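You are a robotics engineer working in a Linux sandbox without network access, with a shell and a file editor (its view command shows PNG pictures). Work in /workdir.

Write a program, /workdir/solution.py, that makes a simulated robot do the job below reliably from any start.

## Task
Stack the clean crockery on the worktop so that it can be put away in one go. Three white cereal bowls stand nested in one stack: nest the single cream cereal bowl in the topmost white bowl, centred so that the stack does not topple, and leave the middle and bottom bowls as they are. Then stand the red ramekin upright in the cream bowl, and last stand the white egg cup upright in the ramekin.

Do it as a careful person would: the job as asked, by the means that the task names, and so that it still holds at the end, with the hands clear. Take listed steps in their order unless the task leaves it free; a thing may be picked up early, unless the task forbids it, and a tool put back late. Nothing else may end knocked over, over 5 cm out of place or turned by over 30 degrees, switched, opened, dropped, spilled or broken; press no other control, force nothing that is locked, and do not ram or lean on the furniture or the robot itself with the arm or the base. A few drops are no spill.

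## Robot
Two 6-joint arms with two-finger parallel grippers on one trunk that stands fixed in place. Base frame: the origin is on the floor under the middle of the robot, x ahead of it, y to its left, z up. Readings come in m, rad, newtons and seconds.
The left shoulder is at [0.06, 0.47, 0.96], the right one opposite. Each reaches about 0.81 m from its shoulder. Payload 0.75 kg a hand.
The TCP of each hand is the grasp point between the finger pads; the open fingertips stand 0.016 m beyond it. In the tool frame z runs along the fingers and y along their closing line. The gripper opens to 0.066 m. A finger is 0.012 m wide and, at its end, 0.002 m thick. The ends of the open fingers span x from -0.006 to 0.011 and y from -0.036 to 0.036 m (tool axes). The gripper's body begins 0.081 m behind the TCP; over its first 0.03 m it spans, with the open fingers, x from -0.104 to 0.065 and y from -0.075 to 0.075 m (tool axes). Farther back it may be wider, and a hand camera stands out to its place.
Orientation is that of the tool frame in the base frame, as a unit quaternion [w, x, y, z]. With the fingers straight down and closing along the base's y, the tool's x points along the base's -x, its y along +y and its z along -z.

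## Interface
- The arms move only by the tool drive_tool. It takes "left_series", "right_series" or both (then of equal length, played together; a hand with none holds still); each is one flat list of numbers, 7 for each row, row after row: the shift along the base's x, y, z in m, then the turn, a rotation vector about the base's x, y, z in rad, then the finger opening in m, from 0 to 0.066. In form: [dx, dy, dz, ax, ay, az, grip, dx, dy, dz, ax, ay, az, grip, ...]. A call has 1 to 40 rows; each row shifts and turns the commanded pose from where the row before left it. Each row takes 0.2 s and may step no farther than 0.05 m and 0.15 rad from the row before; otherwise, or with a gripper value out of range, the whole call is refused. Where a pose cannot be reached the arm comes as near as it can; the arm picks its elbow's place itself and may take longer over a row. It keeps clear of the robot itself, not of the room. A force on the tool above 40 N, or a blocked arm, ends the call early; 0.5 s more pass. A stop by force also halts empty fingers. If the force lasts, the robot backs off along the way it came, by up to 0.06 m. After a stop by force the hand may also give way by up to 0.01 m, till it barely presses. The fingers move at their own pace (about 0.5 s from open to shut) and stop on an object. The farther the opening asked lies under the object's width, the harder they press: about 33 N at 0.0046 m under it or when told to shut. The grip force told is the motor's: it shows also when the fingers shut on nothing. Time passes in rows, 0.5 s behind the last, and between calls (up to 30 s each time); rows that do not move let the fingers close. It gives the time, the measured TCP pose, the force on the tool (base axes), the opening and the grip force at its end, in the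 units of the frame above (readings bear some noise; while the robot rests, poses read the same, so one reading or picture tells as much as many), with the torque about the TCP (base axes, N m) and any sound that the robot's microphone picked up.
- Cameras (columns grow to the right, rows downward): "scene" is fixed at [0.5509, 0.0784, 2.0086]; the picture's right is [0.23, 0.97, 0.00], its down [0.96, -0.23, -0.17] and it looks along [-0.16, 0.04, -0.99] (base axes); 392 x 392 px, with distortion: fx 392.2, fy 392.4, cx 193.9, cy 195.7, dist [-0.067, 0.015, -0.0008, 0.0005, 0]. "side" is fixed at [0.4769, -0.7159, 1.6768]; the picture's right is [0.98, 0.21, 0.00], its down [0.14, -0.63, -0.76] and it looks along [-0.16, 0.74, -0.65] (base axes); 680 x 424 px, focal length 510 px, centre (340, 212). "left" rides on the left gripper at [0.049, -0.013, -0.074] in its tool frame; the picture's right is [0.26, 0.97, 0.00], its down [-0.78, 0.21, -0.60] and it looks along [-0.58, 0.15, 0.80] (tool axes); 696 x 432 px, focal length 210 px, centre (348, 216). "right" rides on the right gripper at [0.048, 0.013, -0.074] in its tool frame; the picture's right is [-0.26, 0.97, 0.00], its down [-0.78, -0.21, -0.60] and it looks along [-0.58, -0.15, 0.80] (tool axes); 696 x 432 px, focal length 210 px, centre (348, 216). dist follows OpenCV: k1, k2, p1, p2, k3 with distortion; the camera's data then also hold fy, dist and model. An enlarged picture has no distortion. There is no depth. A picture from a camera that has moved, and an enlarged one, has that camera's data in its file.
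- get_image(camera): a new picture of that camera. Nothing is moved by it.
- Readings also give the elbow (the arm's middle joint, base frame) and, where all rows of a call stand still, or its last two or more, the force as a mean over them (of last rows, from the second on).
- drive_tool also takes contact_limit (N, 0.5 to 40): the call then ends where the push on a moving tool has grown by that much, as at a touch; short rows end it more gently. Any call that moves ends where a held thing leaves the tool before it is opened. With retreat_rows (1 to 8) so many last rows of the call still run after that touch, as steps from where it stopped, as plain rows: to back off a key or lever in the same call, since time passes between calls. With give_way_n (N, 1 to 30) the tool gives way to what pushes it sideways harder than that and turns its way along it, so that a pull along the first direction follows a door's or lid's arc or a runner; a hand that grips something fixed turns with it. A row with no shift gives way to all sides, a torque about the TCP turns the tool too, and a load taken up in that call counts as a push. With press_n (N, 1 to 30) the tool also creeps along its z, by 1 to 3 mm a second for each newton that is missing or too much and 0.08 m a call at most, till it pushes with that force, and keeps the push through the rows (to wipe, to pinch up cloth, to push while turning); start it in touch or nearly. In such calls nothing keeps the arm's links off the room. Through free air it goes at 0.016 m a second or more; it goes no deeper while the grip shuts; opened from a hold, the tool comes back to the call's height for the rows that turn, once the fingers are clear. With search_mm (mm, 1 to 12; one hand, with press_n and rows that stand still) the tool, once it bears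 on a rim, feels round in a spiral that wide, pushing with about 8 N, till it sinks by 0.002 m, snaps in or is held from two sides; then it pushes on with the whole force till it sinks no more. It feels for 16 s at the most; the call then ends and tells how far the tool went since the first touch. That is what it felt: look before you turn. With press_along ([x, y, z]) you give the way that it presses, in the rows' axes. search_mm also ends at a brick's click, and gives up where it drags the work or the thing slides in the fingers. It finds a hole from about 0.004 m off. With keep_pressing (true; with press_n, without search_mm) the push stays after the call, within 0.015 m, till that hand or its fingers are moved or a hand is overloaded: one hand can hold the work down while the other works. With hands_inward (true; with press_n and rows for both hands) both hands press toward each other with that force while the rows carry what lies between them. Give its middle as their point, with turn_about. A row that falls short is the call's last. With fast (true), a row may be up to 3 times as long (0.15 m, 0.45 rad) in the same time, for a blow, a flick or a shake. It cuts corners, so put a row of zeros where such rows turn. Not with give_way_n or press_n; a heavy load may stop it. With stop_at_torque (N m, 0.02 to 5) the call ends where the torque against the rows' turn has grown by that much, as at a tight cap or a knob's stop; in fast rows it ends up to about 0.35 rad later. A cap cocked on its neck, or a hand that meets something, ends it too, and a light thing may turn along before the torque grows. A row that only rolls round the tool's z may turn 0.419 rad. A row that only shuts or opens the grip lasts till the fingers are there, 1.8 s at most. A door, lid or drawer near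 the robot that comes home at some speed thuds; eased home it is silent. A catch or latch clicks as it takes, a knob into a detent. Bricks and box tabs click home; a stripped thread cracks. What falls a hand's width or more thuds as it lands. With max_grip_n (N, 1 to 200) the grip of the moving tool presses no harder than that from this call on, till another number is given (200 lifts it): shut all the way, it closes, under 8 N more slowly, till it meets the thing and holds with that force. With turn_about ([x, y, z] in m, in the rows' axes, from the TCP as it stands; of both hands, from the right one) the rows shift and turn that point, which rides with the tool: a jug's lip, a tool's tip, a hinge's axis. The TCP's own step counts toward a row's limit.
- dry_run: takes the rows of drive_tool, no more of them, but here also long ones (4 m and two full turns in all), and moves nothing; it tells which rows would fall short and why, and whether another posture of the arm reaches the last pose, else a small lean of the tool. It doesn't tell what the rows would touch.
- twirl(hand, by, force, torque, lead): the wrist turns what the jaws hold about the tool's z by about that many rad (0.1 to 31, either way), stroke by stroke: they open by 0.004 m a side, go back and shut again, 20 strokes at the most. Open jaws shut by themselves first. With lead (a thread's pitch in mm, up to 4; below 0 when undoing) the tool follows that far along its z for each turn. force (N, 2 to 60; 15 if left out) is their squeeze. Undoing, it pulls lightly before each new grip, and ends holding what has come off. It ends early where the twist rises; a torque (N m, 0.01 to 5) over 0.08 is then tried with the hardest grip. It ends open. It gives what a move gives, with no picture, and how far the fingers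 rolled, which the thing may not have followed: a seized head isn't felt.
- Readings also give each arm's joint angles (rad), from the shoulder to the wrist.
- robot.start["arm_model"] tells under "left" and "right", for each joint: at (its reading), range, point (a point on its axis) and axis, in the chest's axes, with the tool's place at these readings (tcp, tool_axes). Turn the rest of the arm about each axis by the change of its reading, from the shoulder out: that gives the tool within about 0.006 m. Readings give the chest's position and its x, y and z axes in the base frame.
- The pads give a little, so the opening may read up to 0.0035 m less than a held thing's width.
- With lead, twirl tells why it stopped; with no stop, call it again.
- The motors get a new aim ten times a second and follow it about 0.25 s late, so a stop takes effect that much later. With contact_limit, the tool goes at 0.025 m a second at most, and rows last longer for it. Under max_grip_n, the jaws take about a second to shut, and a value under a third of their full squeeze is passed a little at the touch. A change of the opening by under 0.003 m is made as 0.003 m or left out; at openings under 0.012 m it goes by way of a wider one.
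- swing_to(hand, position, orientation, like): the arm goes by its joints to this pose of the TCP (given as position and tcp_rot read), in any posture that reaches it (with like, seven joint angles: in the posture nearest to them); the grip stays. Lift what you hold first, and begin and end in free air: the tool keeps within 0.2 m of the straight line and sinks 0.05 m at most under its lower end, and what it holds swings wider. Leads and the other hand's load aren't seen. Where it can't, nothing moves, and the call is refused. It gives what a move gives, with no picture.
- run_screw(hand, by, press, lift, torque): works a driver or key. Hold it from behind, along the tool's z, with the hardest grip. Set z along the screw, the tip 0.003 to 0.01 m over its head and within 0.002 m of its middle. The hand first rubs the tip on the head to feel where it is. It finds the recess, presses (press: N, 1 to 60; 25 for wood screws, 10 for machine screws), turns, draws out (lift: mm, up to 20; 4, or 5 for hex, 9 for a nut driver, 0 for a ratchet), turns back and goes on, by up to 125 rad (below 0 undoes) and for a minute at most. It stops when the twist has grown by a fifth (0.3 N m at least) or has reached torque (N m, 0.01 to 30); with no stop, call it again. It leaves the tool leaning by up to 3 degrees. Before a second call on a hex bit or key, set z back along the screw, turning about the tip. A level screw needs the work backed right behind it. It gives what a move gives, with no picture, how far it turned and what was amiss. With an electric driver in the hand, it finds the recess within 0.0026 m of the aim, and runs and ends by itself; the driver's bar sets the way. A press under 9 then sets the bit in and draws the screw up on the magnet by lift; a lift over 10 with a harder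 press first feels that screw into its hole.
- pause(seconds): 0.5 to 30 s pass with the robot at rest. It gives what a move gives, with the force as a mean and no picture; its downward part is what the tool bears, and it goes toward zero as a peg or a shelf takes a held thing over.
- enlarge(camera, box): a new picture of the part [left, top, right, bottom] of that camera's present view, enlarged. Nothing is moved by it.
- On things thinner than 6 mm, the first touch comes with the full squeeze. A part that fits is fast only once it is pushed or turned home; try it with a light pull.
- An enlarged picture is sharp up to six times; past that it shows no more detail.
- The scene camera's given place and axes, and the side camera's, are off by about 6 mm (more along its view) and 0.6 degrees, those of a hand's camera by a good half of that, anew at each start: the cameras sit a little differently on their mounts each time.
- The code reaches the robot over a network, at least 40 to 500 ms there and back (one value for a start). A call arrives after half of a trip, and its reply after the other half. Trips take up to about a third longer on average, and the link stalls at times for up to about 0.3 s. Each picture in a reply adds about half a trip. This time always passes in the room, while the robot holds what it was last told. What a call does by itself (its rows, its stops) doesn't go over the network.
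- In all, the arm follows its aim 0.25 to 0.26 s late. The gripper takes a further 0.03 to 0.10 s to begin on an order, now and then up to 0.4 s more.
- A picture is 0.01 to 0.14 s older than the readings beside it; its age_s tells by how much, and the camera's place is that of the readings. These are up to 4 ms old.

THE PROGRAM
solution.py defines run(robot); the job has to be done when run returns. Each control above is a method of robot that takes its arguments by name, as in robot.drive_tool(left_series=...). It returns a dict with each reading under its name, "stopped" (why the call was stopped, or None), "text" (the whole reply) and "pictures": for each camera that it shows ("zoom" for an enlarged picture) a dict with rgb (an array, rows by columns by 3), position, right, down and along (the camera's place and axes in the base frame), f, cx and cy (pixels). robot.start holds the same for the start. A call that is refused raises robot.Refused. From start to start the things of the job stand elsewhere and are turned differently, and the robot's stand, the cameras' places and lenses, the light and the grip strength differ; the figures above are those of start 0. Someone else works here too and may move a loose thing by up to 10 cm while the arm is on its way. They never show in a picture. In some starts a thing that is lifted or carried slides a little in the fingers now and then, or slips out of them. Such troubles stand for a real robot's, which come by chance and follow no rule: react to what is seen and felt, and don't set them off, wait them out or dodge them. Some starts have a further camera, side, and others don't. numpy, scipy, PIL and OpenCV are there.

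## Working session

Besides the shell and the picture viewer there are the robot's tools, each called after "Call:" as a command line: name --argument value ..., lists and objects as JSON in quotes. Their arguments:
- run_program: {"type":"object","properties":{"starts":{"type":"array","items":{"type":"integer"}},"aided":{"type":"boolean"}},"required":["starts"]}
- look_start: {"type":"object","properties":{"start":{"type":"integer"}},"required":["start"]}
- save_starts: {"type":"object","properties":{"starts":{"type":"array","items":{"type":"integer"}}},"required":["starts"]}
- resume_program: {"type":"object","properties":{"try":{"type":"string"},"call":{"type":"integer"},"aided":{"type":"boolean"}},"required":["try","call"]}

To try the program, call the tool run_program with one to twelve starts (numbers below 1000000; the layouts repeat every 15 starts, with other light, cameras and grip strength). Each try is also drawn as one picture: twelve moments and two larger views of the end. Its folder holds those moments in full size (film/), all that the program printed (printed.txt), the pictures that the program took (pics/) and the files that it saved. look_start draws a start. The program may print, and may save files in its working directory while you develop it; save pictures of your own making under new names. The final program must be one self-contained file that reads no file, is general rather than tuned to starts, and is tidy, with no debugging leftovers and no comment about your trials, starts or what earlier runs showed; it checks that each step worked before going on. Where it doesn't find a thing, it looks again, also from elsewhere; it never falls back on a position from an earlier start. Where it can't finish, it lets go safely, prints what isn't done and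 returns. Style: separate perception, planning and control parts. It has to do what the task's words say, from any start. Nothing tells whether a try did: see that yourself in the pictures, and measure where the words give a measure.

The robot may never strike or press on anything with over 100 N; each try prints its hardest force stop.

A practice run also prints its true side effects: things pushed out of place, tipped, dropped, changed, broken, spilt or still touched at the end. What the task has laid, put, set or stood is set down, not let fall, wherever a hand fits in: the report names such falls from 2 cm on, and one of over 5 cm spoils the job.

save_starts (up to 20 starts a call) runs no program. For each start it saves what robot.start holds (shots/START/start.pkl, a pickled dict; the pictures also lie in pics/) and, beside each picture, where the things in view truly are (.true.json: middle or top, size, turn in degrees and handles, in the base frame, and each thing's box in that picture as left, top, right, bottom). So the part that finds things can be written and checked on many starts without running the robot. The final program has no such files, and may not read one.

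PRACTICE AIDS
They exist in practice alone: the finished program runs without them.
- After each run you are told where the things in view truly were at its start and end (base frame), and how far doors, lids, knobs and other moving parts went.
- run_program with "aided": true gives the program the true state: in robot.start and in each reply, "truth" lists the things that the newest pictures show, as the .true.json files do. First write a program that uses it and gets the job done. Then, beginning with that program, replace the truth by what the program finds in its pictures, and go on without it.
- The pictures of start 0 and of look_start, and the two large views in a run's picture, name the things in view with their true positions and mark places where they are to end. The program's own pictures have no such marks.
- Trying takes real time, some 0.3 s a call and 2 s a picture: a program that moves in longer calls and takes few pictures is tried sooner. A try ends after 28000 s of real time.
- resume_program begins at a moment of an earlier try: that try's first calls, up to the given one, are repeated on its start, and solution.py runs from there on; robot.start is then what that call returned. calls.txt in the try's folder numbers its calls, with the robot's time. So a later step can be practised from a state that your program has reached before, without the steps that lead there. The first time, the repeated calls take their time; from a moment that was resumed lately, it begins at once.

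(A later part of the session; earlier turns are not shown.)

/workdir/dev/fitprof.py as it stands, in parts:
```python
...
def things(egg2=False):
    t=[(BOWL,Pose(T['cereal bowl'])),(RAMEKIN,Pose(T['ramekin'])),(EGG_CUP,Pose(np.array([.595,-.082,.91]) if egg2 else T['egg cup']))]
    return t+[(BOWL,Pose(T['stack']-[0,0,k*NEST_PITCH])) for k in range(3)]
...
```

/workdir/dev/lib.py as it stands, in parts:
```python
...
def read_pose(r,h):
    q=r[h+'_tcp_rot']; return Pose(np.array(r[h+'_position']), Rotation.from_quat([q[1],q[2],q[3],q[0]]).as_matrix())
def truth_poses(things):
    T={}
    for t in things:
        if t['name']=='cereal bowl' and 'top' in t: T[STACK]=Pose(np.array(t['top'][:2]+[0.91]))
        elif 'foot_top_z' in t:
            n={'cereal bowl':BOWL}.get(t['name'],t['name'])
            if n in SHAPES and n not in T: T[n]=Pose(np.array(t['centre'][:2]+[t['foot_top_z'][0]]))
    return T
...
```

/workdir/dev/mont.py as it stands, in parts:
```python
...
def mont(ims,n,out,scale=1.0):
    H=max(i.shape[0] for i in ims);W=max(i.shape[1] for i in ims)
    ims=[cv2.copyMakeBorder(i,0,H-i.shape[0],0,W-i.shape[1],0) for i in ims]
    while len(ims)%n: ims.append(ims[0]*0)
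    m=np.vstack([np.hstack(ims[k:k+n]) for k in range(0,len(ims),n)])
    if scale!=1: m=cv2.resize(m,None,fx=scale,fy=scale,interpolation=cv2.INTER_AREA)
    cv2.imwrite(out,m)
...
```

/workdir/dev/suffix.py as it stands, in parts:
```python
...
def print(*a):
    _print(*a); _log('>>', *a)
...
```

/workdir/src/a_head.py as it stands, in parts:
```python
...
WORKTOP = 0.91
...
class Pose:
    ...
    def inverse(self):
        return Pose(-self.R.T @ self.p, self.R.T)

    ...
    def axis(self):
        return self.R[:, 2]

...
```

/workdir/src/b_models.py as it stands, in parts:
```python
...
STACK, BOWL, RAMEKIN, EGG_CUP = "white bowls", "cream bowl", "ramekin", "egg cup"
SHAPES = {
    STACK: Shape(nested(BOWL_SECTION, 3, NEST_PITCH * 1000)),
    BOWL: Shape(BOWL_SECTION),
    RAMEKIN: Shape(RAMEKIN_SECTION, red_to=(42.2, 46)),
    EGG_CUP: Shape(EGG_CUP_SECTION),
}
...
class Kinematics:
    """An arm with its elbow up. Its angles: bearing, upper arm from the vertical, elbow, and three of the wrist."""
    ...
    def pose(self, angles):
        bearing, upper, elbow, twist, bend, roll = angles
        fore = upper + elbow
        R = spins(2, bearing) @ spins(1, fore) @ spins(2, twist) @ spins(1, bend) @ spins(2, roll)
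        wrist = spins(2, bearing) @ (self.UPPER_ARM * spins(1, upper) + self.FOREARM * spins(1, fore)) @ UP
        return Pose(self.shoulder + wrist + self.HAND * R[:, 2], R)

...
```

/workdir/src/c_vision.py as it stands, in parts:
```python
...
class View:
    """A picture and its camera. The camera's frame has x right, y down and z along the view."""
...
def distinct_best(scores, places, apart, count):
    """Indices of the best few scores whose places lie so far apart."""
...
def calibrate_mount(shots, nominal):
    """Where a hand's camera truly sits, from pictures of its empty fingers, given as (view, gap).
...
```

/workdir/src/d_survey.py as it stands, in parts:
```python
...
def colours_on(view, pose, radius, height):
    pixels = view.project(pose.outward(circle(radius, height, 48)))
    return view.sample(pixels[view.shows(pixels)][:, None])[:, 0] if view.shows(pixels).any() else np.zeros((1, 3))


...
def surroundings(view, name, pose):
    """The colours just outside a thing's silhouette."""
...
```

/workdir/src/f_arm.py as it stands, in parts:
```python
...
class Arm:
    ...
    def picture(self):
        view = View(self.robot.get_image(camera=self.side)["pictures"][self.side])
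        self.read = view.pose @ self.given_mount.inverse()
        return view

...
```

```bash
cd /workdir && ls runs runs/006_start1 runs/006_start1/* | head -80; cat runs/006_start1/dev.txt | cut -c1-260; cat dev/lib.py dev/t7.py dev/t10.py dev/mont.py
```

```text
runs/006_start1/calls.txt
runs/006_start1/cases.pkl
runs/006_start1/dev.txt
runs/006_start1/f002_loc.jpg
runs/006_start1/f003_loc.jpg
runs/006_start1/f004_loc.jpg
runs/006_start1/f005_hold.jpg
runs/006_start1/f006_hold.jpg
runs/006_start1/film.png
runs/006_start1/log.pkl
runs/006_start1/printed.txt
runs/006_start1/solution.py

runs:
002_start0
003_start5
005_start4
006_start0
006_start1
006_start2
006_start5
006_start6
006_start8

runs/006_start1:
calls.txt
cases.pkl
dev.txt
f002_loc.jpg
f003_loc.jpg
f004_loc.jpg
f005_hold.jpg
f006_hold.jpg
film
film.png
log.pkl
pics
printed.txt
solution.py

runs/006_start1/film:
00_0s.png
01_6s.png
02_6s.png
03_6s.png
04_14s.png
05_14s.png
06_20s.png
07_20s.png
08_26s.png
09_34s.png
10_34s.png
11_34s.png

runs/006_start1/pics:
000_left.json
000_left.png
000_right.json
000_right.png
000_scene.json
000_scene.png
000_side.json
000_side.png
004_scene.json
004_scene.png
008_right.json
008_right.png
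014_right.json
014_right.png
018_right.json
018_right.png
020_right.json
020_right.png
022_right.json
022_right.png
   #1 t3 l rows 7 want [-13.9  70.4  11.4] miss [-0.5 -0.3  0.4]  [ 286.   539.8 1169.8] gap 66.0 f 0 F [ 9.  2. 10.]  
   #2 t6 r rows 11 want [  12.2 -224.   -46.6] miss [-1.1 -0.6  2.1]  [ 285.4 -540.7 1171.5] gap 66.0 f 0 F [10. -1. 12.]  
>> t6 PICK cream bowl right cost 2.3 depth 18 skew 20
   #4 t14 r rows 25 want [  75.3  579.1 -114. ] miss [ -5.5   2.  -22. ]  [ 355.2   40.4 1035.5] gap 34.1 f 0 F [ -7. -12.  -4.]  
   #5 t16 r rows 8 want [ 5.5 -2.  22. ] miss [-0.2  0.2  3.5]  [ 360.5   38.6 1061. ] gap 34.1 f 0 F [-2. -3. -9.]  
P2 locate True cream 1.00/115 fits 3 centre [462.   22.3 943.9] moved [  6.5 -15.7   0. ] rise -0.7 twist [-1.5 -1.2  1.8] TRUE [456.  29. 944.] tilt 0
   #7 t19 r rows 7 want [ 18.9 -16.1 -50.9] miss [-1.   1.2  0.5]  [ 378.8   23.9 1010.3] gap 34.1 f 0 F [16. 25.  7.]  
   #8 t20 r rows 3 want [ 1.  -1.2 -0.5] miss [-0.7  0.7 -1.6]  [ 379.1   23.4 1008.2] gap 34.1 f 0 F [16. 25.  6.]  
   #9 t21 r rows 3 want [ 0.7 -0.7  1.6] miss [ 0.4 -1.3  0.8]  [ 380.2   21.4 1010.6] gap 34.1 f 0 F [ -2.  -2. -10.]  
   #10 t22 r rows 3 want [-0.4  1.3 -0.8] miss [ 1.2 -0.5  0.6]  [ 381.    22.2 1010.4] gap 34.1 f 0 F [13. 21.  5.]  
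P3 locate True cream 0.97/169 fits 1 centre [461.7  21.4 943.9] moved [-0.3 -0.9  0. ] rise -1.5 twist [-1.9 -1.4  1.9] TRUE [456.  29. 944.] tilt 0
   #12 t25 r rows 9 want [  7.1  -0.5 -33.2] miss [-0.7  1.4  2.8]  [387.7  23.2 979.6] gap 34.1 f 0 F [3. 5. 7.]  
   #13 t26 r rows 3 want [ 0.7 -1.4 -2.8] miss [ 0.3 -0.  -0.3]  [388.7  21.8 976.5] gap 34.1 f 0 F [2. 5. 5.]  
P4 locate True cream 0.96/181 fits 1 centre [461.6  21.9 943.9] moved [-0.1  0.4  0. ] rise -1.2 twist [-1.8 -1.4  1.9] TRUE [456.  29. 944.] tilt 0
   #15 t27 r rows 3 d [0. 0. 0.] [0. 0. 0.] g0 -> [390.1  21.1 976.2] gap 3.4 f 23 F [ 4.  7. 10.]  
P5 hold True cream 0.96/144 fits 1 centre [461.5  22.5 943.8] tilt 0.2 slid [-0.7  1.5  0.1] [ 0.2  0.1 -0.1] tip [49.8] TRUE [456.  29. 944.] tilt 0
   #17 t30 r rows 10 want [ 0.  0. 35.] miss [-1.9 -1.9 -4.9]  [ 388.6   19.3 1006. ] gap 3.1 f 23 F [-13. -22. -12.]  
P6 hold True cream 0.90/148 fits 2 centre [457.1  20.9 969. ] tilt 5.4 slid [-1.8  0.6 -1.4] [-4.1 -0.   1.6] tip [48.1] TRUE [452.  28. 968.] tilt 5
   #19 t34 r rows 19 d [ -74.4 -175.2  144.4] [  2.6  -5.2 -10.4] g0 -> [ 385.6   11.7 1141.8] gap 0.0 f 18 F [-13. -20. -14.] stopped in row 10 (right hand): the held thing left the tool; the commanded pose is now the measured one 
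>> Traceback (most recent call last):
  File "solution.py", line 1286, in run
    _run(rec)
    ~~~~^^^^^
  File "solution.py", line 1198, in run
    Job(robot).do()
    ~~~~~~~~~~~~~^^
  File "solution.py", line 1192, in do
    self.place(plan, name)
    ~~~~~~~~~~^^^^^^^^^^^^
  File "solution.py", line 1157, in place
    arm.travel(goal(HOVER + 0.01), self.things)
    ~~~~~~~~~~^^^^^^^^^^^^^^^^^^^^^^^^^^^^^^^^^
  File "solution.py", line 1045, in travel
    self.follow(path, self.CAREFUL if self.held else self.BRISK)
    ~~~~~~~~~~~^^^^^^^^^^^^^^^^^^^^^^^^^^^^^^^^^^^^^^^^^^^^^^^^^
  File "solution.py", line 1239, in <lambda>
    setattr(cls, name, lambda *a, **k: f(old, *a, **k))
                                       ~^^^^^^^^^^^^^^
  File "solution.py", line 1259, in _
    old(s, path, pace)
    ~~~^^^^^^^^^^^^^^^
  File "solution.py", line 1023, in follow
    self.drive(commands + commands[-1:])
    ~~~~~~~~~~^^^^^^^^^^^^^^^^^^^^^^^^^^
  File "solution.py", line 1010, in drive
    raise Setback(f"the {self.side} arm stopped: {reply['stopped']}")
<run_path>.Setback: the right arm stopped: stopped in row 10 (right hand): the held thing left the tool; the commanded pose is now the measured one

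>> end t34 calls 20 pictures 6 cpu 5
import sys,pickle,glob,time,json
sys.path.insert(0,'/workdir/dev')
from mont import mont
exec(''.join(open(f).read() for f in sorted(glob.glob('/workdir/src/*.py'))))
np.set_printoptions(precision=1,suppress=True,linewidth=200)
def read_pose(r,h):
    q=r[h+'_tcp_rot']; return Pose(np.array(r[h+'_position']), Rotation.from_quat([q[1],q[2],q[3],q[0]]).as_matrix())
def truth_poses(things):
    T={}
    for t in things:
        if t['name']=='cereal bowl' and 'top' in t: T[STACK]=Pose(np.array(t['top'][:2]+[0.91]))
        elif 'foot_top_z' in t:
            n={'cereal bowl':BOWL}.get(t['name'],t['name'])
            if n in SHAPES and n not in T: T[n]=Pose(np.array(t['centre'][:2]+[t['foot_top_z'][0]]))
    return T
def draw(F,poses,names,s=1,text=''):
    v=np.clip(F.view.rgb[:,:,::-1],0,255).astype(np.uint8).copy()
    cs,_=cv2.findContours(F.view.hidden,cv2.RETR_LIST,cv2.CHAIN_APPROX_NONE); cv2.drawContours(v,cs,-1,(255,128,0),1)
    v=cv2.resize(v,None,fx=s,fy=s,interpolation=cv2.INTER_CUBIC)
    for n in names:
        o=F.outline(poses,n,6.0); u=F.view.pixels(F.in_camera(poses,n).outward(o.points)); k=F.view.shows(u)
        for p,kk in zip(u[k],o.kinds[k]): cv2.circle(v,tuple(((p+.5)*s*16-8).astype(int)),16,[(0,255,0),(255,255,0),(255,0,255)][kk],-1,cv2.LINE_AA,4)
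    cv2.putText(v,text,(5,20),0,0.6,(0,255,255),2)
    return v
from lib import *
np.set_printoptions(precision=2)
class A:
    def __init__(s,h): s.side=h; s.kinematics=Kinematics(h); s.read=s.kinematics.rest_pose(0); s.mount=Pose(np.array([.049,-.013*s.kinematics.outward,-.074]))
    def as_read_many(s,p,R): return p,R
arms=[A('left'),A('right')]
for i in range(15):
    T=truth_poses(json.load(open(f'/workdir/shots/{i}/pics/000_scene.true.json'))['things'])
    below=STACK
    for n in (BOWL,RAMEKIN,EGG_CUP):
        t0=time.time(); seat=seat_on(below,T[below]); P=plan_transfer(arms,n,T,seat)
        if P.arm:
            g=P.grasp; K=P.arm.kinematics; a=g.at(T[n].p); b=P.end_grasp.loaded().shifted(seat.p)
            tip=g.tool.outward(FINGER_TIP)
            sk=hand_skin(g.release); room=clearance(b.outward(sk),{k:v for k,v in T.items() if k!=n})
            rp=clearance(a.outward(hand_skin(g.opening)),{k:v for k,v in T.items() if k!=n})
            print(i,n[:5],P.arm.side[0],'cost %.1f depth %.0f skew %+.0f'%(P.cost,(SHAPES[n].height-tip[2])*1e3,np.degrees(np.arcsin(-g.tool.R[:,0]@g.way))),'span %.3f %.3f'%tuple(np.linalg.norm(K.wrist(x.p,x.R)) for x in(a,b)),K.angles(a.p,a.R)[3:],K.angles(b.p,b.R)[3:],'room %.0f %.0f'%(rp.min()*1e3,room.min()*1e3),'%.1fs'%(time.time()-t0))
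        else: print(i,n,'none')
        T[n]=seat; below=n
from lib import *
np.set_printoptions(precision=2,floatmode='fixed',sign=' ')
for d in sys.argv[1:]:
    C,M=pickle.load(open(d+'/cases.pkl','rb'))
    for h in ('left','right'):
        o=[]
        for j in range(6):
            rev=[];same=[];still=[]
            for side,held,a,b,r,s0,s1,c,want,miss in M:
                if side!=h or np.linalg.norm(want)>0.045: continue
                e=np.degrees(b-r)[j]*s1[j]
                if s0[j]*s1[j]<0: rev.append(e)
                elif abs(b-a)[j]>Arm.NEGLIGIBLE[j]: same.append(e)
            o.append(f'{np.median(rev) if rev else 0:+.2f}({np.std(rev) if rev else 0:.2f},{len(rev):2d}) {np.median(same) if same else 0:+.2f}({np.std(same) if same else 0:.2f})')
        if sum(m[0]==h for m in M)>5: print(d[-7:],h[0],' | '.join(o))
import sys,cv2,numpy as np
def mont(ims,n,out,scale=1.0):
    H=max(i.shape[0] for i in ims);W=max(i.shape[1] for i in ims)
    ims=[cv2.copyMakeBorder(i,0,H-i.shape[0],0,W-i.shape[1],0) for i in ims]
    while len(ims)%n: ims.append(ims[0]*0)
    m=np.vstack([np.hstack(ims[k:k+n]) for k in range(0,len(ims),n)])
    if scale!=1: m=cv2.resize(m,None,fx=scale,fy=scale,interpolation=cv2.INTER_AREA)
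    cv2.imwrite(out,m)
if __name__=='__main__':
    ims=[]
    for f in sys.argv[3:]:
        i=cv2.imread(f); cv2.putText(i,f.split('/')[-1][:-4],(5,20),0,0.6,(0,255,255),2); ims.append(i)
    mont(ims,int(sys.argv[1]),'/workdir/pics/v.png',float(sys.argv[2]))
```

View /workdir/start0/pics/000_side.png

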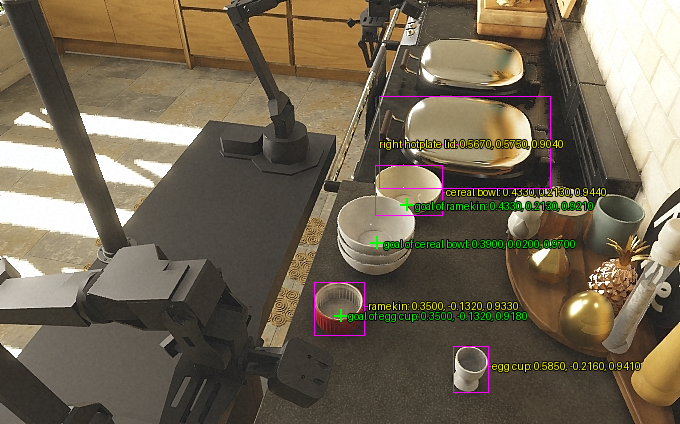

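View /workdir/runs/006_start1/film.png

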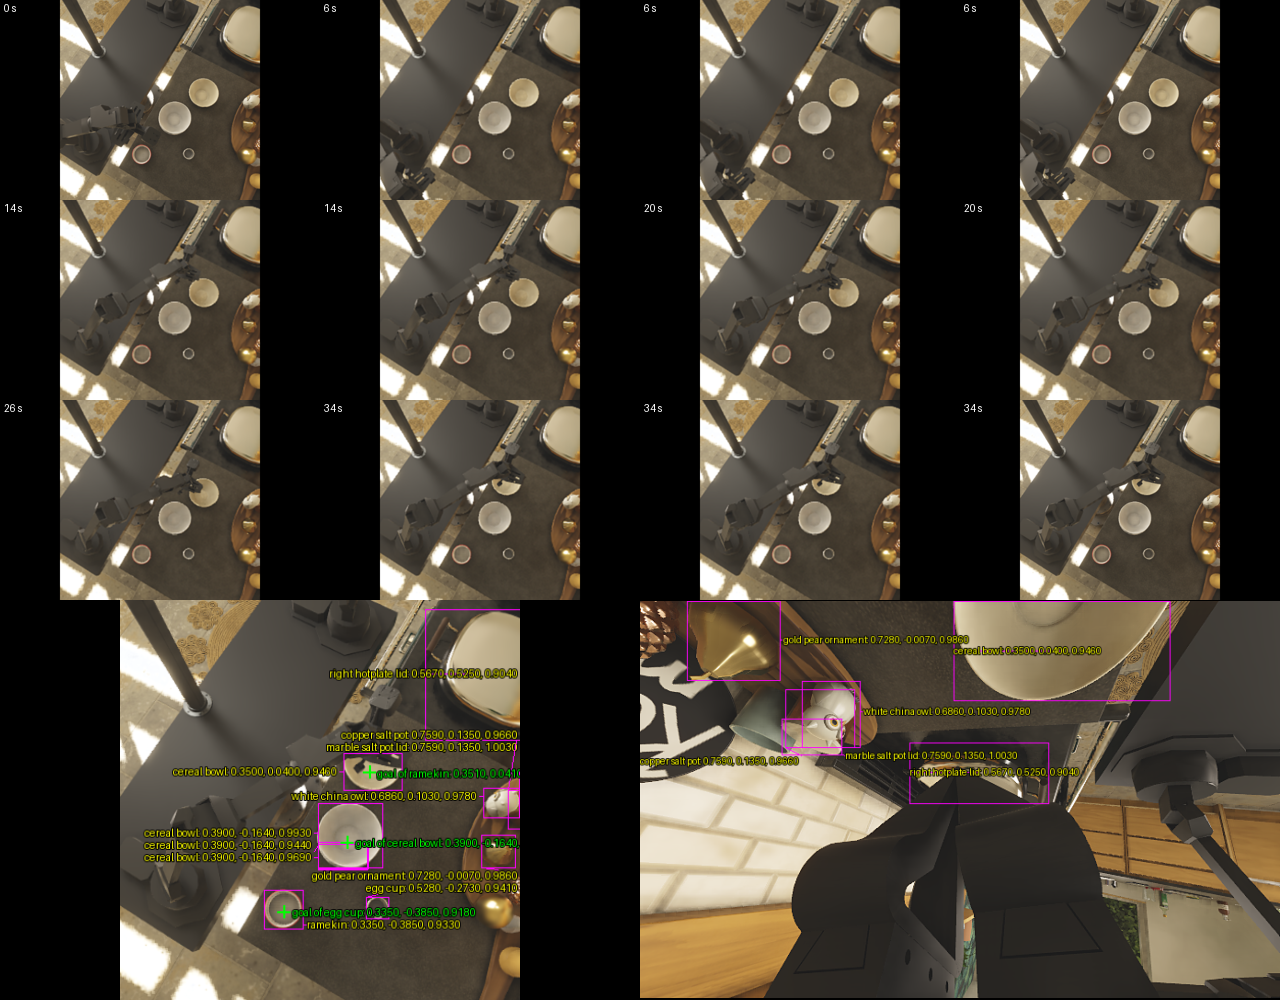

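```bash
cd /workdir && cat runs/006_start1/printed.txt | tail -20; cat runs/006_start2/dev.txt | cut -c1-200 | sed -n 1,75p
```

```text
  File "solution.py", line 1157, in place
    arm.travel(goal(HOVER + 0.01), self.things)
    ~~~~~~~~~~^^^^^^^^^^^^^^^^^^^^^^^^^^^^^^^^^
  File "solution.py", line 1045, in travel
    self.follow(path, self.CAREFUL if self.held else self.BRISK)
    ~~~~~~~~~~~^^^^^^^^^^^^^^^^^^^^^^^^^^^^^^^^^^^^^^^^^^^^^^^^^
  File "solution.py", line 1239, in <lambda>
    setattr(cls, name, lambda *a, **k: f(old, *a, **k))
                                       ~^^^^^^^^^^^^^^
  File "solution.py", line 1259, in _
    old(s, path, pace)
    ~~~^^^^^^^^^^^^^^^
  File "solution.py", line 1023, in follow
    self.drive(commands + commands[-1:])
    ~~~~~~~~~~^^^^^^^^^^^^^^^^^^^^^^^^^^
  File "solution.py", line 1010, in drive
    raise Setback(f"the {self.side} arm stopped: {reply['stopped']}")
<run_path>.Setback: the right arm stopped: stopped in row 10 (right hand): the held thing left the tool; the commanded pose is now the measured one

end t34 calls 20 pictures 6 cpu 5
   #1 t3 l rows 7 want [-13.4  69.6  10.9] miss [-0.1  0.4 -1.2]  [ 286.4  540.5 1168.2] gap 66.1 f 0 F [10.  2.  9.]  
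   #2 t7 r rows 14 want [  23.6 -302.   -46.1] miss [-2.2 -1.3  2.3]  [ 284.3 -541.4 1171.7] gap 66.1 f 0 F [11. -2. 12.]  
>> t7 PICK cream bowl right cost 2.5 depth 15 skew -30
   #4 t17 r rows 33 want [ 164.   525.2 -115.2] miss [ -9.2   6.3 -16. ]  [ 439.1   -9.9 1040.5] gap 33.9 f 0 F [5. 6. 8.]  
   #5 t19 r rows 7 want [ 9.2 -6.3 16. ] miss [-1.2  0.9 -6.1]  [ 447.1  -15.3 1050.4] gap 33.9 f 0 F [ 4.  7. -3.]  
P2 locate True cream 0.98/136 fits 1 centre [465.4  68.6 943.9] moved [ 8.5 -8.5  0. ] rise -5.2 twist [ 3.  -0.4  1.1] TRUE [469.  66. 944.] tilt 0
   #7 t22 r rows 6 want [  9.4   3.8 -37.5] miss [ 2.8 -0.2  6.7]  [ 459.6  -12.9 1019.8] gap 33.9 f 0 F [4. 6. 8.]  
   #8 t23 r rows 4 want [-2.8  0.2 -6.7] miss [-0.3 -0.1 -1.1]  [ 456.5  -12.8 1012. ] gap 33.9 f 0 F [5. 6. 7.]  
P3 locate True cream 0.99/152 fits 1 centre [465.2  68.  943.9] moved [-0.2 -0.6  0. ] rise -5.2 twist [ 2.8 -0.5  1.1] TRUE [469.  66. 944.] tilt 0
   #10 t26 r rows 9 want [  0.1   9.1 -32.7] miss [-0.6  1.1 -0.2]  [456.   -3.9 979. ] gap 33.9 f 0 F [5. 6. 6.]  
P4 locate True cream 0.98/184 fits 1 centre [465.3  68.2 943.9] moved [0.  0.2 0. ] rise -4.6 twist [ 2.6 -0.4  1.1] TRUE [469.  66. 944.] tilt 0
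   #12 t28 r rows 3 d [0. 0. 0.] [0. 0. 0.] g0 -> [455.8  -3.  979. ] gap 3.5 f 33 F [-2. -3.  3.]  
P5 hold True cream 0.97/128 fits 1 centre [464.9  66.6 944. ] tilt 0.2 slid [ 0.2  2.7 -1. ] [-0.4 -0.1 -0.2] tip [53.1] TRUE [469.  65. 944.] tilt 0
   #14 t31 r rows 9 want [ 0.  0. 35.] miss [-1.9  0.3 -0.2]  [ 454.1   -3.6 1013.8] gap 2.9 f 33 F [ -7. -12. -13.]  
P6 hold True cream 0.98/124 fits 2 centre [462.   62.5 973.6] tilt 5.4 slid [-0.2  0.7 -1.3] [-3.7  0.3 -2.3] tip [52.4] TRUE [466.  62. 973.] tilt 5
   #16 t37 r rows 22 want [ -56.9 -241.5  132.4] miss [ 0.1  2.4 -0. ]  [ 397.4 -243.9 1146.3] gap 2.9 f 33 F [12. 12.  8.]  
P7 hold True cream 0.91/116 fits 1 centre [ 429.9 -181.7 1110.7] tilt 1.0 slid [ 0.6 -0.3  1.4] [-0.7 -0.  -0.4] tip [53.1] TRUE [ 432. -183. 1109.] tilt 1
P7 locate True white 0.89/71 fits 1 centre [ 439.9 -187.1  968.4] moved [10.9 -4.1  0. ] rise -6.4 twist [ 2.4 -0.4  1.4] 
   #18 t40 r rows 6 want [ 9.4 -5.7  2.4] miss [0.9 3.1 0.5]  [ 407.7 -247.6 1149.4] gap 2.9 f 34 F [ -8.  -7. -10.]  
P8 hold True cream 0.93/121 fits 1 centre [ 440.9 -185.1 1114. ] tilt 0.6 slid [-0.   0.1  0.3] [ 0.1 -0.1  0.1] tip [53.4] TRUE [ 443. -186. 1114.] tilt 1
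P8 locate True white 0.89/74 fits 1 centre [ 440.  -187.5  968.4] moved [ 0.1 -0.4  0. ] rise -6.4 twist [ 2.5 -0.5  1.4] 
   #20 t43 r rows 10 want [ -1.1  -1.9 -40.9] miss [-0.7 -1.3  2.4]  [ 406.1 -252.3 1111.5] gap 2.9 f 33 F [11.  8.  2.]  
   #21 t45 r rows 3 want [ 0.7  1.3 -2.4] miss [ 0.8  1.6 -2. ]  [ 407.6 -249.4 1107.1] gap 2.9 f 33 F [-11.  -9. -13.]  
   #22 t46 r rows 3 want [-0.8 -1.6  2. ] miss [-0.3  0.   2.7]  [ 406.5 -251.  1111.8] gap 2.9 f 33 F [ 6.  3. -7.]  
   #23 t47 r rows 3 want [ 0.3 -0.  -2.7] miss [ 0.9 -0.1  1.5]  [ 407.7 -251.1 1110.6] gap 2.9 f 33 F [-1. -3. -3.]  
P9 hold True cream 0.93/114 fits 1 centre [ 441.3 -188.8 1074.2] tilt 0.2 slid [ 0.2 -0.1 -0. ] [-0.1  0.  -0.1] tip [53.3] TRUE [ 444. -191. 1074.] tilt 0
P9 locate True white 0.91/67 fits 1 centre [ 439.3 -187.5  968.4] moved [-0.7 -0.1  0. ] rise -6.3 twist [ 2.4 -0.5  1.4] 
   #25 t51 r rows 9 want [ -1.6   1.1 -31.8] miss [-2.1 -1.1 -5.6]  [ 403.9 -252.3 1073.3] gap 2.9 f 33 F [3. 2. 5.]  
   #26 t52 r rows 3 want [2.1 1.1 5.6] miss [-0.1 -0.   1. ]  [ 405.9 -251.2 1079.9] gap 2.9 f 33 F [  0.   1. -12.]  
P10 hold True cream 0.97/106 fits 1 centre [ 439.8 -188.4 1044.4] tilt 0.3 slid [-0.  0.  0.] [-0.   0.1 -0.1] tip [53.3] TRUE [ 443. -191. 1045.] tilt 0
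P10 locate True white 0.97/73 fits 1 centre [ 438.6 -187.7  968.4] moved [-0.7 -0.1  0. ] rise -6.2 twist [ 2.2 -0.3  1.3] 
   #28 t55 r rows 7 want [ -1.    0.7 -14.8] miss [-0.1  1.5 -1.8]  [ 405.1 -249.8 1064. ] gap 2.9 f 32 F [3. 1. 5.]  
   #29 t56 r rows 3 want [ 0.1 -1.5  1.8] miss [-0.8  0.   1.4]  [ 404.4 -251.3 1067.2] gap 2.9 f 33 F [  0.   1. -14.]  
   #30 t58 r rows 3 want [ 0.8 -0.  -1.4] miss [1.1 0.2 1. ]  [ 406.3 -251.1 1066.8] gap 2.9 f 33 F [11. 14.  3.]  
   #31 t59 r rows 3 want [-1.1 -0.2 -1. ] miss [-0.9 -1.5 -2.1]  [ 404.3 -252.8 1063.7] gap 2.9 f 33 F [ 2. -1.  2.]  
   #32 t60 r rows 3 want [0.9 1.5 2.1] miss [ 0.5  0.9 -0.7]  [ 405.7 -250.4 1065.1] gap 2.9 f 33 F [-8. -7. -7.]  
   #33 t62 r rows 3 want [-0.5 -0.9  0.7] miss [-0.4 -0.9  1.4]  [ 404.8 -252.2 1067.2] gap 2.9 f 33 F [  0.   1. -14.]  
   #34 t63 r rows 3 want [ 0.4  0.9 -1.4] miss [ 0.4 -1.   0.6]  [ 405.6 -252.3 1066.4] gap 2.9 f 33 F [-7. -6. -5.]  
P11 hold True cream 0.96/106 fits 1 centre [ 438.7 -189.9 1029.8] tilt 0.2 slid [-0.   0.1  0.1] [ 0.1  0.1 -0. ] tip [53.4] TRUE [ 441. -192. 1030.] tilt 0
P11 locate True white 0.98/72 fits 1 centre [ 438.  -188.1  968.4] moved [-0.6 -0.4  0. ] rise -6.0 twist [ 2.  -0.2  1.3] 
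   #36 t65 r rows 3 want [-0.8  1.8 -0.7] miss [ 0.1  1.9 -1.8]  [ 404.8 -249.8 1064. ] gap 2.9 f 33 F [2. 0. 5.]  
   #37 t66 r rows 3 want [-0.1 -1.9  1.8] miss [-2.   0.2  1.2]  [ 402.7 -251.5 1067. ] gap 2.9 f 33 F [  2.   3. -10.]  
   #38 t68 r rows 3 want [ 2.  -0.2 -1.2] miss [ 1.5  2.1 -0.1]  [ 406.2 -249.6 1065.7] gap 2.9 f 33 F [-10.  -8.  -7.]  
   #39 t69 r rows 3 want [-1.5 -2.1  0.1] miss [ 0.  -2.   2.1]  [ 404.7 -253.7 1067.9] gap 2.9 f 33 F [  5.   0. -10.]  
   #40 t70 r rows 3 want [-0.   2.  -2.1] miss [1.8 2.1 0.9]  [ 406.5 -249.6 1066.7] gap 2.9 f 33 F [-3. -4. -2.]  
   #41 t72 r rows 3 want [-1.8 -2.1 -0.9] miss [-1.3 -0.6  1.8]  [ 403.4 -252.3 1067.6] gap 2.9 f 32 F [ 8.  7. -4.]  
   #42 t73 r rows 3 want [ 1.3  0.6 -1.8] miss [-0.9  0.1 -5.9]  [ 403.8 -251.6 1059.9] gap 2.9 f 33 F [1. 2. 5.]  
P12 hold True cream 0.96/104 fits 1 centre [ 436.3 -189.5 1022.5] tilt 0.9 slid [0.  0.1 0.1] [ 0.1 -0.   0. ] tip [53.5] TRUE [ 439. -191. 1023.] tilt 1
P12 locate True white 0.95/75 fits 1 centre [ 437.6 -188.   968.4] moved [-0.4  0.1  0. ] rise -5.9 twist [ 1.9 -0.   1.3] 
   #44 t75 r rows 3 want [0.7 1.3 5.9] miss [1.3 1.7 1.6]  [ 405.6 -249.8 1067.3] gap 2.9 f 33 F [  1.   0. -10.]  
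   #45 t76 r rows 3 want [-1.3 -1.7 -1.6] miss [-2.  -1.6 -0.1]  [ 402.3 -253.1 1065.6] gap 2.9 f 33 F [12. 12.  0.]  
   #46 t78 r rows 3 want [2.  1.6 0.1] miss [ 0.5  0.1 -2.6]  [ 404.8 -251.4 1063.1] gap 2.9 f 32 F [-3. -1.  1.]  
   #47 t79 r rows 3 want [-0.5 -0.1  2.6] miss [ 0.4 -0.1  3.1]  [ 404.7 -251.6 1068.8] gap 2.9 f 33 F [  2.   1. -12.]  
   #48 t81 r rows 3 want [-0.4  0.1 -3.1] miss [0.1 0.3 0.6]  [ 404.4 -251.2 1066.3] gap 2.9 f 33 F [12. 10.  3.]  
P13 hold True cream 0.97/105 fits 1 centre [ 437.8 -189.  1030.5] tilt 0.4 slid [-0.  -0.   0.1] [ 0.   0.1 -0. ] tip [53.6] TRUE [ 441. -190. 1031.] tilt 1
P13 locate True white 0.98/75 fits 1 centre [ 437.6 -188.4  968.4] moved [-0.  -0.4  0. ] rise -5.8 twist [2.  0.1 1.3] 
   #50 t83 r rows 4 want [-0.   0.7 -9.7] miss [ 1.1  0.4 -1.2]  [ 405.3 -251.5 1055.5] gap 2.9 f 32 F [3. 1. 5.]  
   #51 t84 r rows 3 want [-1.1 -0.4  1.2] miss [-2.1  1.4 -0. ]  [ 402.1 -250.5 1056.7] gap 2.9 f 33 F [  0.   1. -14.]  
   #52 t86 r rows 3 want [ 2.1 -1.4  0. ] miss [0.2 0.6 0.7]  [ 404.4 -251.3 1057.4] gap 2.9 f 33 F [10. 13.  2.]  
P14 hold True cream 0.96/104 fits 1 centre [ 437.5 -189.  1021. ] tilt 0.5 slid [ 0. -0. -0.] [-0. -0.  0.] tip [53.5] TRUE [ 441. -191. 1022.] tilt 1
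P14 locate True white 0.96/76 fits 1 centre [ 437.1 -187.9  968.4] moved [-0.4  0.4  0. ] rise -5.7 twist [2.  0.2 1.2] 
   #54 t88 r rows 3 d [0. 0. 0.] [0. 0. 0.] g14 -> [ 404.7 -251.9 1062.2] gap 13.9 f 0 F [10. 10.  4.]  
   #56 t90 r rows 9 want [-2.9 -7.9 34. ] miss [0.7 1.6 0.6]  [ 402.5 -259.6 1096.6] gap 13.9 f 0 F [ 0.  1. -8.]  
P16 locate True cream 0.97/100 white 0.93/65 fits 1 centre [ 438.3 -188.7 1017.4] moved [ 1.1 -0.8  0. ] rise -5.6 twist [ 2.1 -0.   1.4] TRUE [ 441. -191. 1018.] tilt 0
   #58 t93 r rows 6 want [ 0.  0. 40.] miss [ 1.6  1.3 -2.9]  [ 404.  -259.4 1133.9] gap 13.9 f 0 F [-10.  -8. -11.]  
P17 locate True cream 0.98/82 white 0.91/50 fits 1 centre [ 439.  -189.5 1017.4] moved [ 0.7 -0.8  0. ] rise -5.9 twist [2.  0.  1.5] TRUE [ 441. -191. 1018.] tilt 0
>> t93 PICK ramekin right cost 0.7 depth 20 skew -0
   #60 t101 r rows 31 want [  43.4 -124.3  -91.9] miss [ 2.1 -2.1 -1.5]  [ 449.5 -387.  1040.7] gap 33.9 f 0 F [16.  5.  6.]  
P18 locate True ramek 0.88/166 fits 3 centre [ 475.1 -338.6  933. ] moved [15.4  0.6  0. ] rise -2.4 twist [2.5 0.4 1.7] TRUE [ 478. -340.  933.] tilt 0
   #62 t104 r rows 7 want [ 13.7   5.5 -52.2] miss [-1.9 -0.2 -2.7]  [ 461.9 -381.7  986. ] gap 33.9 f 0 F [ 0. -1.  6.]  
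   #63 t105 r rows 3 want [1.9 0.2 2.7] miss [2.6 1.4 1. ]  [ 466.4 -380.1  989.7] gap 33.9 f 0 F [-13.  -4.  -4.]  
   #64 t107 r rows 3 want [-2.6 -1.4 -1. ] miss [-1.2  0.6 -0.4]  [ 462.6 -380.9  988.3] gap 33.9 f 0 F [18.  4.  3.]  
P19 locate True ramek 0.90/229 fits 1 centre [ 475.  -339.3  933. ] moved [-0.1 -0.7  0. ] rise -2.2 twist [2.5 0.5 1.7] TRUE [ 478. -340.  933.] tilt 0
   #66 t110 r rows 10 want [  1.6   0.6 -35.3] miss [-1.  -1.1  0. ]  [ 463.4 -381.3  953.6] gap 33.9 f 0 F [3. 0. 7.]  
P20 locate True ramek 0.96/290 fits 1 centre [ 475.2 -339.4  933. ] moved [ 0.2 -0.1  0. ] rise -1.8 twist [2.3 0.7 1.7] TRUE [ 478. -340.  933.] tilt 0
```

```bash
cd /workdir && cat > dev/t11.py <<'EOF'
from lib import *
np.set_printoptions(precision=2,floatmode='fixed',sign=' ')
for d in sys.argv[1:]:
    C,M=pickle.load(open(d+'/cases.pkl','rb'))
    for h in ('left','right'):
        K=Kinematics(h)
        m=[x for x in M if x[0]==h]
        if len(m)<12: continue
        print(d,h,len(m))
        for j in range(6):
            A=[];y=[]
            for side,held,a,b,r,s0,s1,c,want,miss in m:
                mv=r[j]-a[j]
                if abs(mv)<np.radians(0.5 if j<3 else 1.0): continue
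                P=K.pose(r); hd=np.array([np.cos(r[0]),np.sin(r[0]),0])
                xe=K.UPPER_ARM*np.sin(r[1]); xw=K.FOREARM*np.sin(r[1]+r[2]); xh=K.HAND*P.axis@hd
                ext={1:xe+xw+0.5*xh,2:xw+0.5*xh,4:xh}.get(j,0)
                A.append([1,np.sign(mv),ext,held==BOWL,held==RAMEKIN]); y.append(np.degrees(c[j]-r[j]))
            A=np.array(A,float);y=np.array(y)
            if len(y)<6: continue
            w=np.linalg.lstsq(np.r_[A,1e-3*np.eye(5)],np.r_[y,np.zeros(5)],rcond=None)[0]
            print('  j',j,'n',len(y),'const,slack,ext,bowl,ram',w,'res %.2f'%np.std(y-A@w))
EOF
cd dev && python3 t11.py ../runs/006_start{0,2,5,6,8}
```

```text
../runs/006_start0 left 43
  j 0 n 8 const,slack,ext,bowl,ram [-0.01 -0.13  0.00  0.05  0.00] res 0.11
  j 1 n 34 const,slack,ext,bowl,ram [ 1.01  0.82 -4.01 -1.00  0.00] res 0.33
  j 2 n 36 const,slack,ext,bowl,ram [-3.69  0.40 10.46  0.37  0.00] res 0.22
  j 4 n 24 const,slack,ext,bowl,ram [  0.44   0.22 -10.29  -0.73   0.00] res 0.24
../runs/006_start2 right 102
  j 0 n 14 const,slack,ext,bowl,ram [ 0.12 -0.08  0.00 -0.28  0.11] res 0.40
  j 1 n 36 const,slack,ext,bowl,ram [ 0.80  0.97 -3.50 -0.81  0.05] res 0.50
  j 2 n 70 const,slack,ext,bowl,ram [-1.34  0.43  3.18  0.81 -0.56] res 0.46
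  j 3 n 27 const,slack,ext,bowl,ram [ 0.77  0.15 -0.00 -1.45 -0.44] res 0.99
  j 4 n 52 const,slack,ext,bowl,ram [-0.21  0.17 -4.31 -1.42  0.53] res 0.53
  j 5 n 28 const,slack,ext,bowl,ram [-0.55  0.02 -0.00  1.71  0.97] res 0.82
../runs/006_start5 left 29
  j 0 n 6 const,slack,ext,bowl,ram [ 0.10 -0.12  0.00  0.02  0.00] res 0.06
  j 1 n 13 const,slack,ext,bowl,ram [ 1.37  1.07 -6.46 -0.28  0.00] res 0.49
  j 2 n 22 const,slack,ext,bowl,ram [ 2.57  0.26 -8.12  0.53  0.00] res 0.53
  j 4 n 17 const,slack,ext,bowl,ram [  0.57   0.16 -22.37   0.02   0.00] res 0.23
../runs/006_start5 right 62
  j 0 n 10 const,slack,ext,bowl,ram [-0.17  0.15  0.00  0.00  0.02] res 0.11
  j 1 n 34 const,slack,ext,bowl,ram [ 0.89  1.06 -3.76  0.00 -0.16] res 0.41
  j 2 n 43 const,slack,ext,bowl,ram [ 1.57  0.41 -5.93  0.00 -0.29] res 0.43
  j 3 n 7 const,slack,ext,bowl,ram [ 0.04  0.14  0.00  0.00  0.49] res 0.08
  j 4 n 32 const,slack,ext,bowl,ram [-0.32  0.30  4.64  0.00  0.03] res 0.30
  j 5 n 16 const,slack,ext,bowl,ram [-0.38 -0.04  0.00  0.00  0.44] res 0.21
../runs/006_start6 right 91
  j 0 n 14 const,slack,ext,bowl,ram [ 0.39 -0.07 -0.00 -0.28 -0.33] res 0.35
  j 1 n 32 const,slack,ext,bowl,ram [ 1.69  1.07 -5.35 -0.91  0.15] res 0.33
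  j 2 n 72 const,slack,ext,bowl,ram [-0.07  0.43 -1.36  1.10 -0.73] res 0.48
  j 3 n 13 const,slack,ext,bowl,ram [-0.54  0.19  0.00 -0.27  0.76] res 0.31
  j 4 n 47 const,slack,ext,bowl,ram [-0.13  0.23 -2.60 -1.76  0.58] res 0.52
  j 5 n 17 const,slack,ext,bowl,ram [ 0.53 -0.07 -0.00  0.31 -0.49] res 0.40
../runs/006_start8 left 49
  j 0 n 7 const,slack,ext,bowl,ram [ 0.20  0.23  0.00  0.05  0.00] res 0.13
  j 1 n 12 const,slack,ext,bowl,ram [ 0.96  0.99 -4.74 -0.35  0.00] res 0.67
  j 2 n 39 const,slack,ext,bowl,ram [  6.93   0.28 -23.46   0.13   0.00] res 0.32
  j 4 n 20 const,slack,ext,bowl,ram [-0.34  0.11 14.96 -0.34  0.00] res 0.22
  j 5 n 7 const,slack,ext,bowl,ram [ 0.23  0.09  0.00 -0.04  0.00] res 0.15
../runs/006_start8 right 72
  j 0 n 11 const,slack,ext,bowl,ram [-0.23  0.16  0.00  0.00  0.09] res 0.15
  j 1 n 43 const,slack,ext,bowl,ram [ 0.97  0.93 -3.81  0.00 -0.16] res 0.36
  j 2 n 57 const,slack,ext,bowl,ram [ 0.72  0.40 -4.16  0.00 -0.10] res 0.38
  j 3 n 13 const,slack,ext,bowl,ram [ 0.06  0.11  0.00  0.00  0.23] res 0.38
  j 4 n 41 const,slack,ext,bowl,ram [-0.02  0.25  3.56  0.00 -0.06] res 0.27
  j 5 n 16 const,slack,ext,bowl,ram [-0.33  0.13  0.00  0.00  0.24] res 0.30
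```

```bash
cd /workdir && cat > dev/t12.py <<'EOF'
from lib import *
np.set_printoptions(precision=3)
for i in range(15):
    th=json.load(open(f'/workdir/shots/{i}/pics/000_scene.true.json'))['things']
    T=truth_poses(th)
    o=[(t['name'][:12],np.round(t.get('centre',t.get('top'))[:2],2).tolist()) for t in th if any(k in t['name'] for k in('tray','owl','pear','right hot','board'))and 'bowl' not in t['name']]
    print(i,{n[:3]:np.round(p.p[:2],2).tolist() for n,p in T.items()},o)
sc=[]
for i in range(0,40,2):
    s=pickle.load(open(f'/workdir/shots/{i}/start.pkl','rb'))
    for h in('left','right'):
        v=View(s['pictures'][h]); nom=read_pose(s,h).inverse()@v.pose
        m,k=calibrate_mount([(v,s[h+'_finger_gap'])],nom); sc.append(k)
print(np.sort(sc))
EOF
cd dev && python3 t12.py; cat t8.py
```

```text
0 {'cre': [0.43, 0.21], 'whi': [0.39, 0.02], 'ram': [0.35, -0.13], 'egg': [0.58, -0.22]} [('right hotpla', [0.57, 0.57])]
1 {'cre': [0.46, 0.03], 'whi': [0.39, -0.16], 'ram': [0.34, -0.38], 'egg': [0.53, -0.27]} [('right hotpla', [0.57, 0.52])]
2 {'cre': [0.47, 0.07], 'whi': [0.44, -0.19], 'ram': [0.48, -0.34], 'egg': [0.62, -0.26]} [('right hotpla', [0.62, 0.57])]
3 {'cre': [0.62, 0.14], 'whi': [0.55, -0.13], 'ram': [0.41, -0.31], 'egg': [0.65, -0.31]} [('right hotpla', [0.67, 0.52])]
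4 {'cre': [0.38, 0.17], 'whi': [0.35, -0.08], 'ram': [0.32, -0.33], 'egg': [0.52, -0.27]} [('right hotpla', [0.57, 0.57])]
5 {'cre': [0.47, 0.17], 'whi': [0.42, -0.03], 'ram': [0.35, -0.27], 'egg': [0.61, -0.16]} [('right hotpla', [0.57, 0.62])]
6 {'cre': [0.5, -0.01], 'whi': [0.44, -0.21], 'ram': [0.38, -0.4], 'egg': [0.49, -0.39]} [('right hotpla', [0.62, 0.57])]
7 {'cre': [0.5, 0.26], 'whi': [0.39, 0.03], 'ram': [0.33, -0.2], 'egg': [0.51, -0.03]} [('right hotpla', [0.57, 0.62])]
8 {'cre': [0.52, 0.26], 'whi': [0.35, 0.07], 'ram': [0.32, -0.2], 'egg': [0.44, -0.07]} [('right hotpla', [0.57, 0.72])]
9 {'cre': [0.41, 0.05], 'whi': [0.39, -0.26], 'ram': [0.33, -0.42], 'egg': [0.55, -0.33]} [('right hotpla', [0.57, 0.52])]
10 {'cre': [0.43, 0.13], 'whi': [0.39, -0.13], 'ram': [0.38, -0.34], 'egg': [0.56, -0.39]} [('right hotpla', [0.62, 0.52])]
11 {'cre': [0.59, 0.23], 'whi': [0.53, -0.03], 'ram': [0.43, -0.18], 'egg': [0.56, -0.25]} [('right hotpla', [0.62, 0.62])]
12 {'cre': [0.41, 0.23], 'whi': [0.39, -0.02], 'ram': [0.33, -0.23], 'egg': [0.55, -0.18]} [('right hotpla', [0.57, 0.72])]
13 {'cre': [0.52, 0.06], 'whi': [0.39, -0.16], 'ram': [0.36, -0.31], 'egg': [0.54, -0.32]} [('right hotpla', [0.57, 0.57])]
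14 {'cre': [0.51, 0.14], 'whi': [0.36, -0.13], 'ram': [0.39, -0.26], 'egg': [0.57, -0.26]} [('right hotpla', [0.57, 0.52])]
[0.903 0.919 0.928 0.928 0.938 0.942 0.944 0.946 0.946 0.947 0.948 0.948 0.949 0.949 0.95  0.951 0.951 0.951 0.953 0.953 0.954 0.954 0.955 0.955 0.955 0.957 0.958 0.958 0.959 0.96  0.961 0.962 0.963
 0.964 0.966 0.967 0.969 0.971 0.971 0.974]
from lib import *
cam=sys.argv[1]
for i in range(40):
    s=pickle.load(open(f'/workdir/shots/{i}/start.pkl','rb')); v=View(s['pictures'][cam])
    T=truth_poses(json.load(open(f'/workdir/shots/{i}/pics/000_scene.true.json'))['things']); t0=time.time()
    F=find_things(v,list(SHAPES),{})
    print(i,' '.join(f'{n[:5]} '+(f'{np.linalg.norm(F[n][0].p-T[n].p)*1e3:3.0f} {F[n][1]:.2f}' if n in F else '--- ----') for n in SHAPES),'%.1f'%(time.time()-t0))
```

```bash
cd /workdir && cp -r src dev/src_v1 && python3 - <<'EOF'
import re
s=open('src/d_survey.py').read()
s+='''def free_spots(view, name, things, bounds):
    """Places within the bounds where a thing could be stood: clear of the others, and bare worktop in the picture."""
    radius, others = SHAPES[name].radius, {n: pose for n, pose in things.items() if n != name}
    bare = np.median(np.concatenate([surroundings(view, n, pose) for n, pose in things.items()]), axis=0)
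    spots, rooms = [], []
    for x, y in itertools.product(*(np.arange(low, high, 0.015) for low, high in bounds)):
        spot = Pose(np.array([x, y, WORKTOP]))
        room = min(np.linalg.norm((pose.p - spot.p)[:2]) - SHAPES[n].radius - radius for n, pose in others.items())
        colours = np.concatenate([colours_on(view, spot, r, 0.0) for r in np.linspace(0.01, radius + 0.01, 5)])
        if name in things:
            colours = colours[~covered(view, name, things[name], spot, radius)]
        if room > 0.025 and np.mean(np.abs(np.log((colours + 10) / (bare + 10))).max(1) > 0.45) < 0.03:
            spots.append(spot.p)
            rooms.append(room)
    return [Pose(spots[k]) for k in distinct_best(np.array(rooms), np.reshape(spots, (-1, 3)), 0.05, 12)]


'''
EOF
python3 - <<'EOF'
import sys; sys.path.insert(0,'/workdir/dev')
from lib import *
ims=[]
for i in (3,18,33,11,26,0,7,8):
    im=cv2.imread(f'/workdir/shots/{i}/pics/000_scene.png'); ims.append(im)
mont(ims,4,'/workdir/pics/v.png',1.0)
EOF
```

```text
(no output)
```

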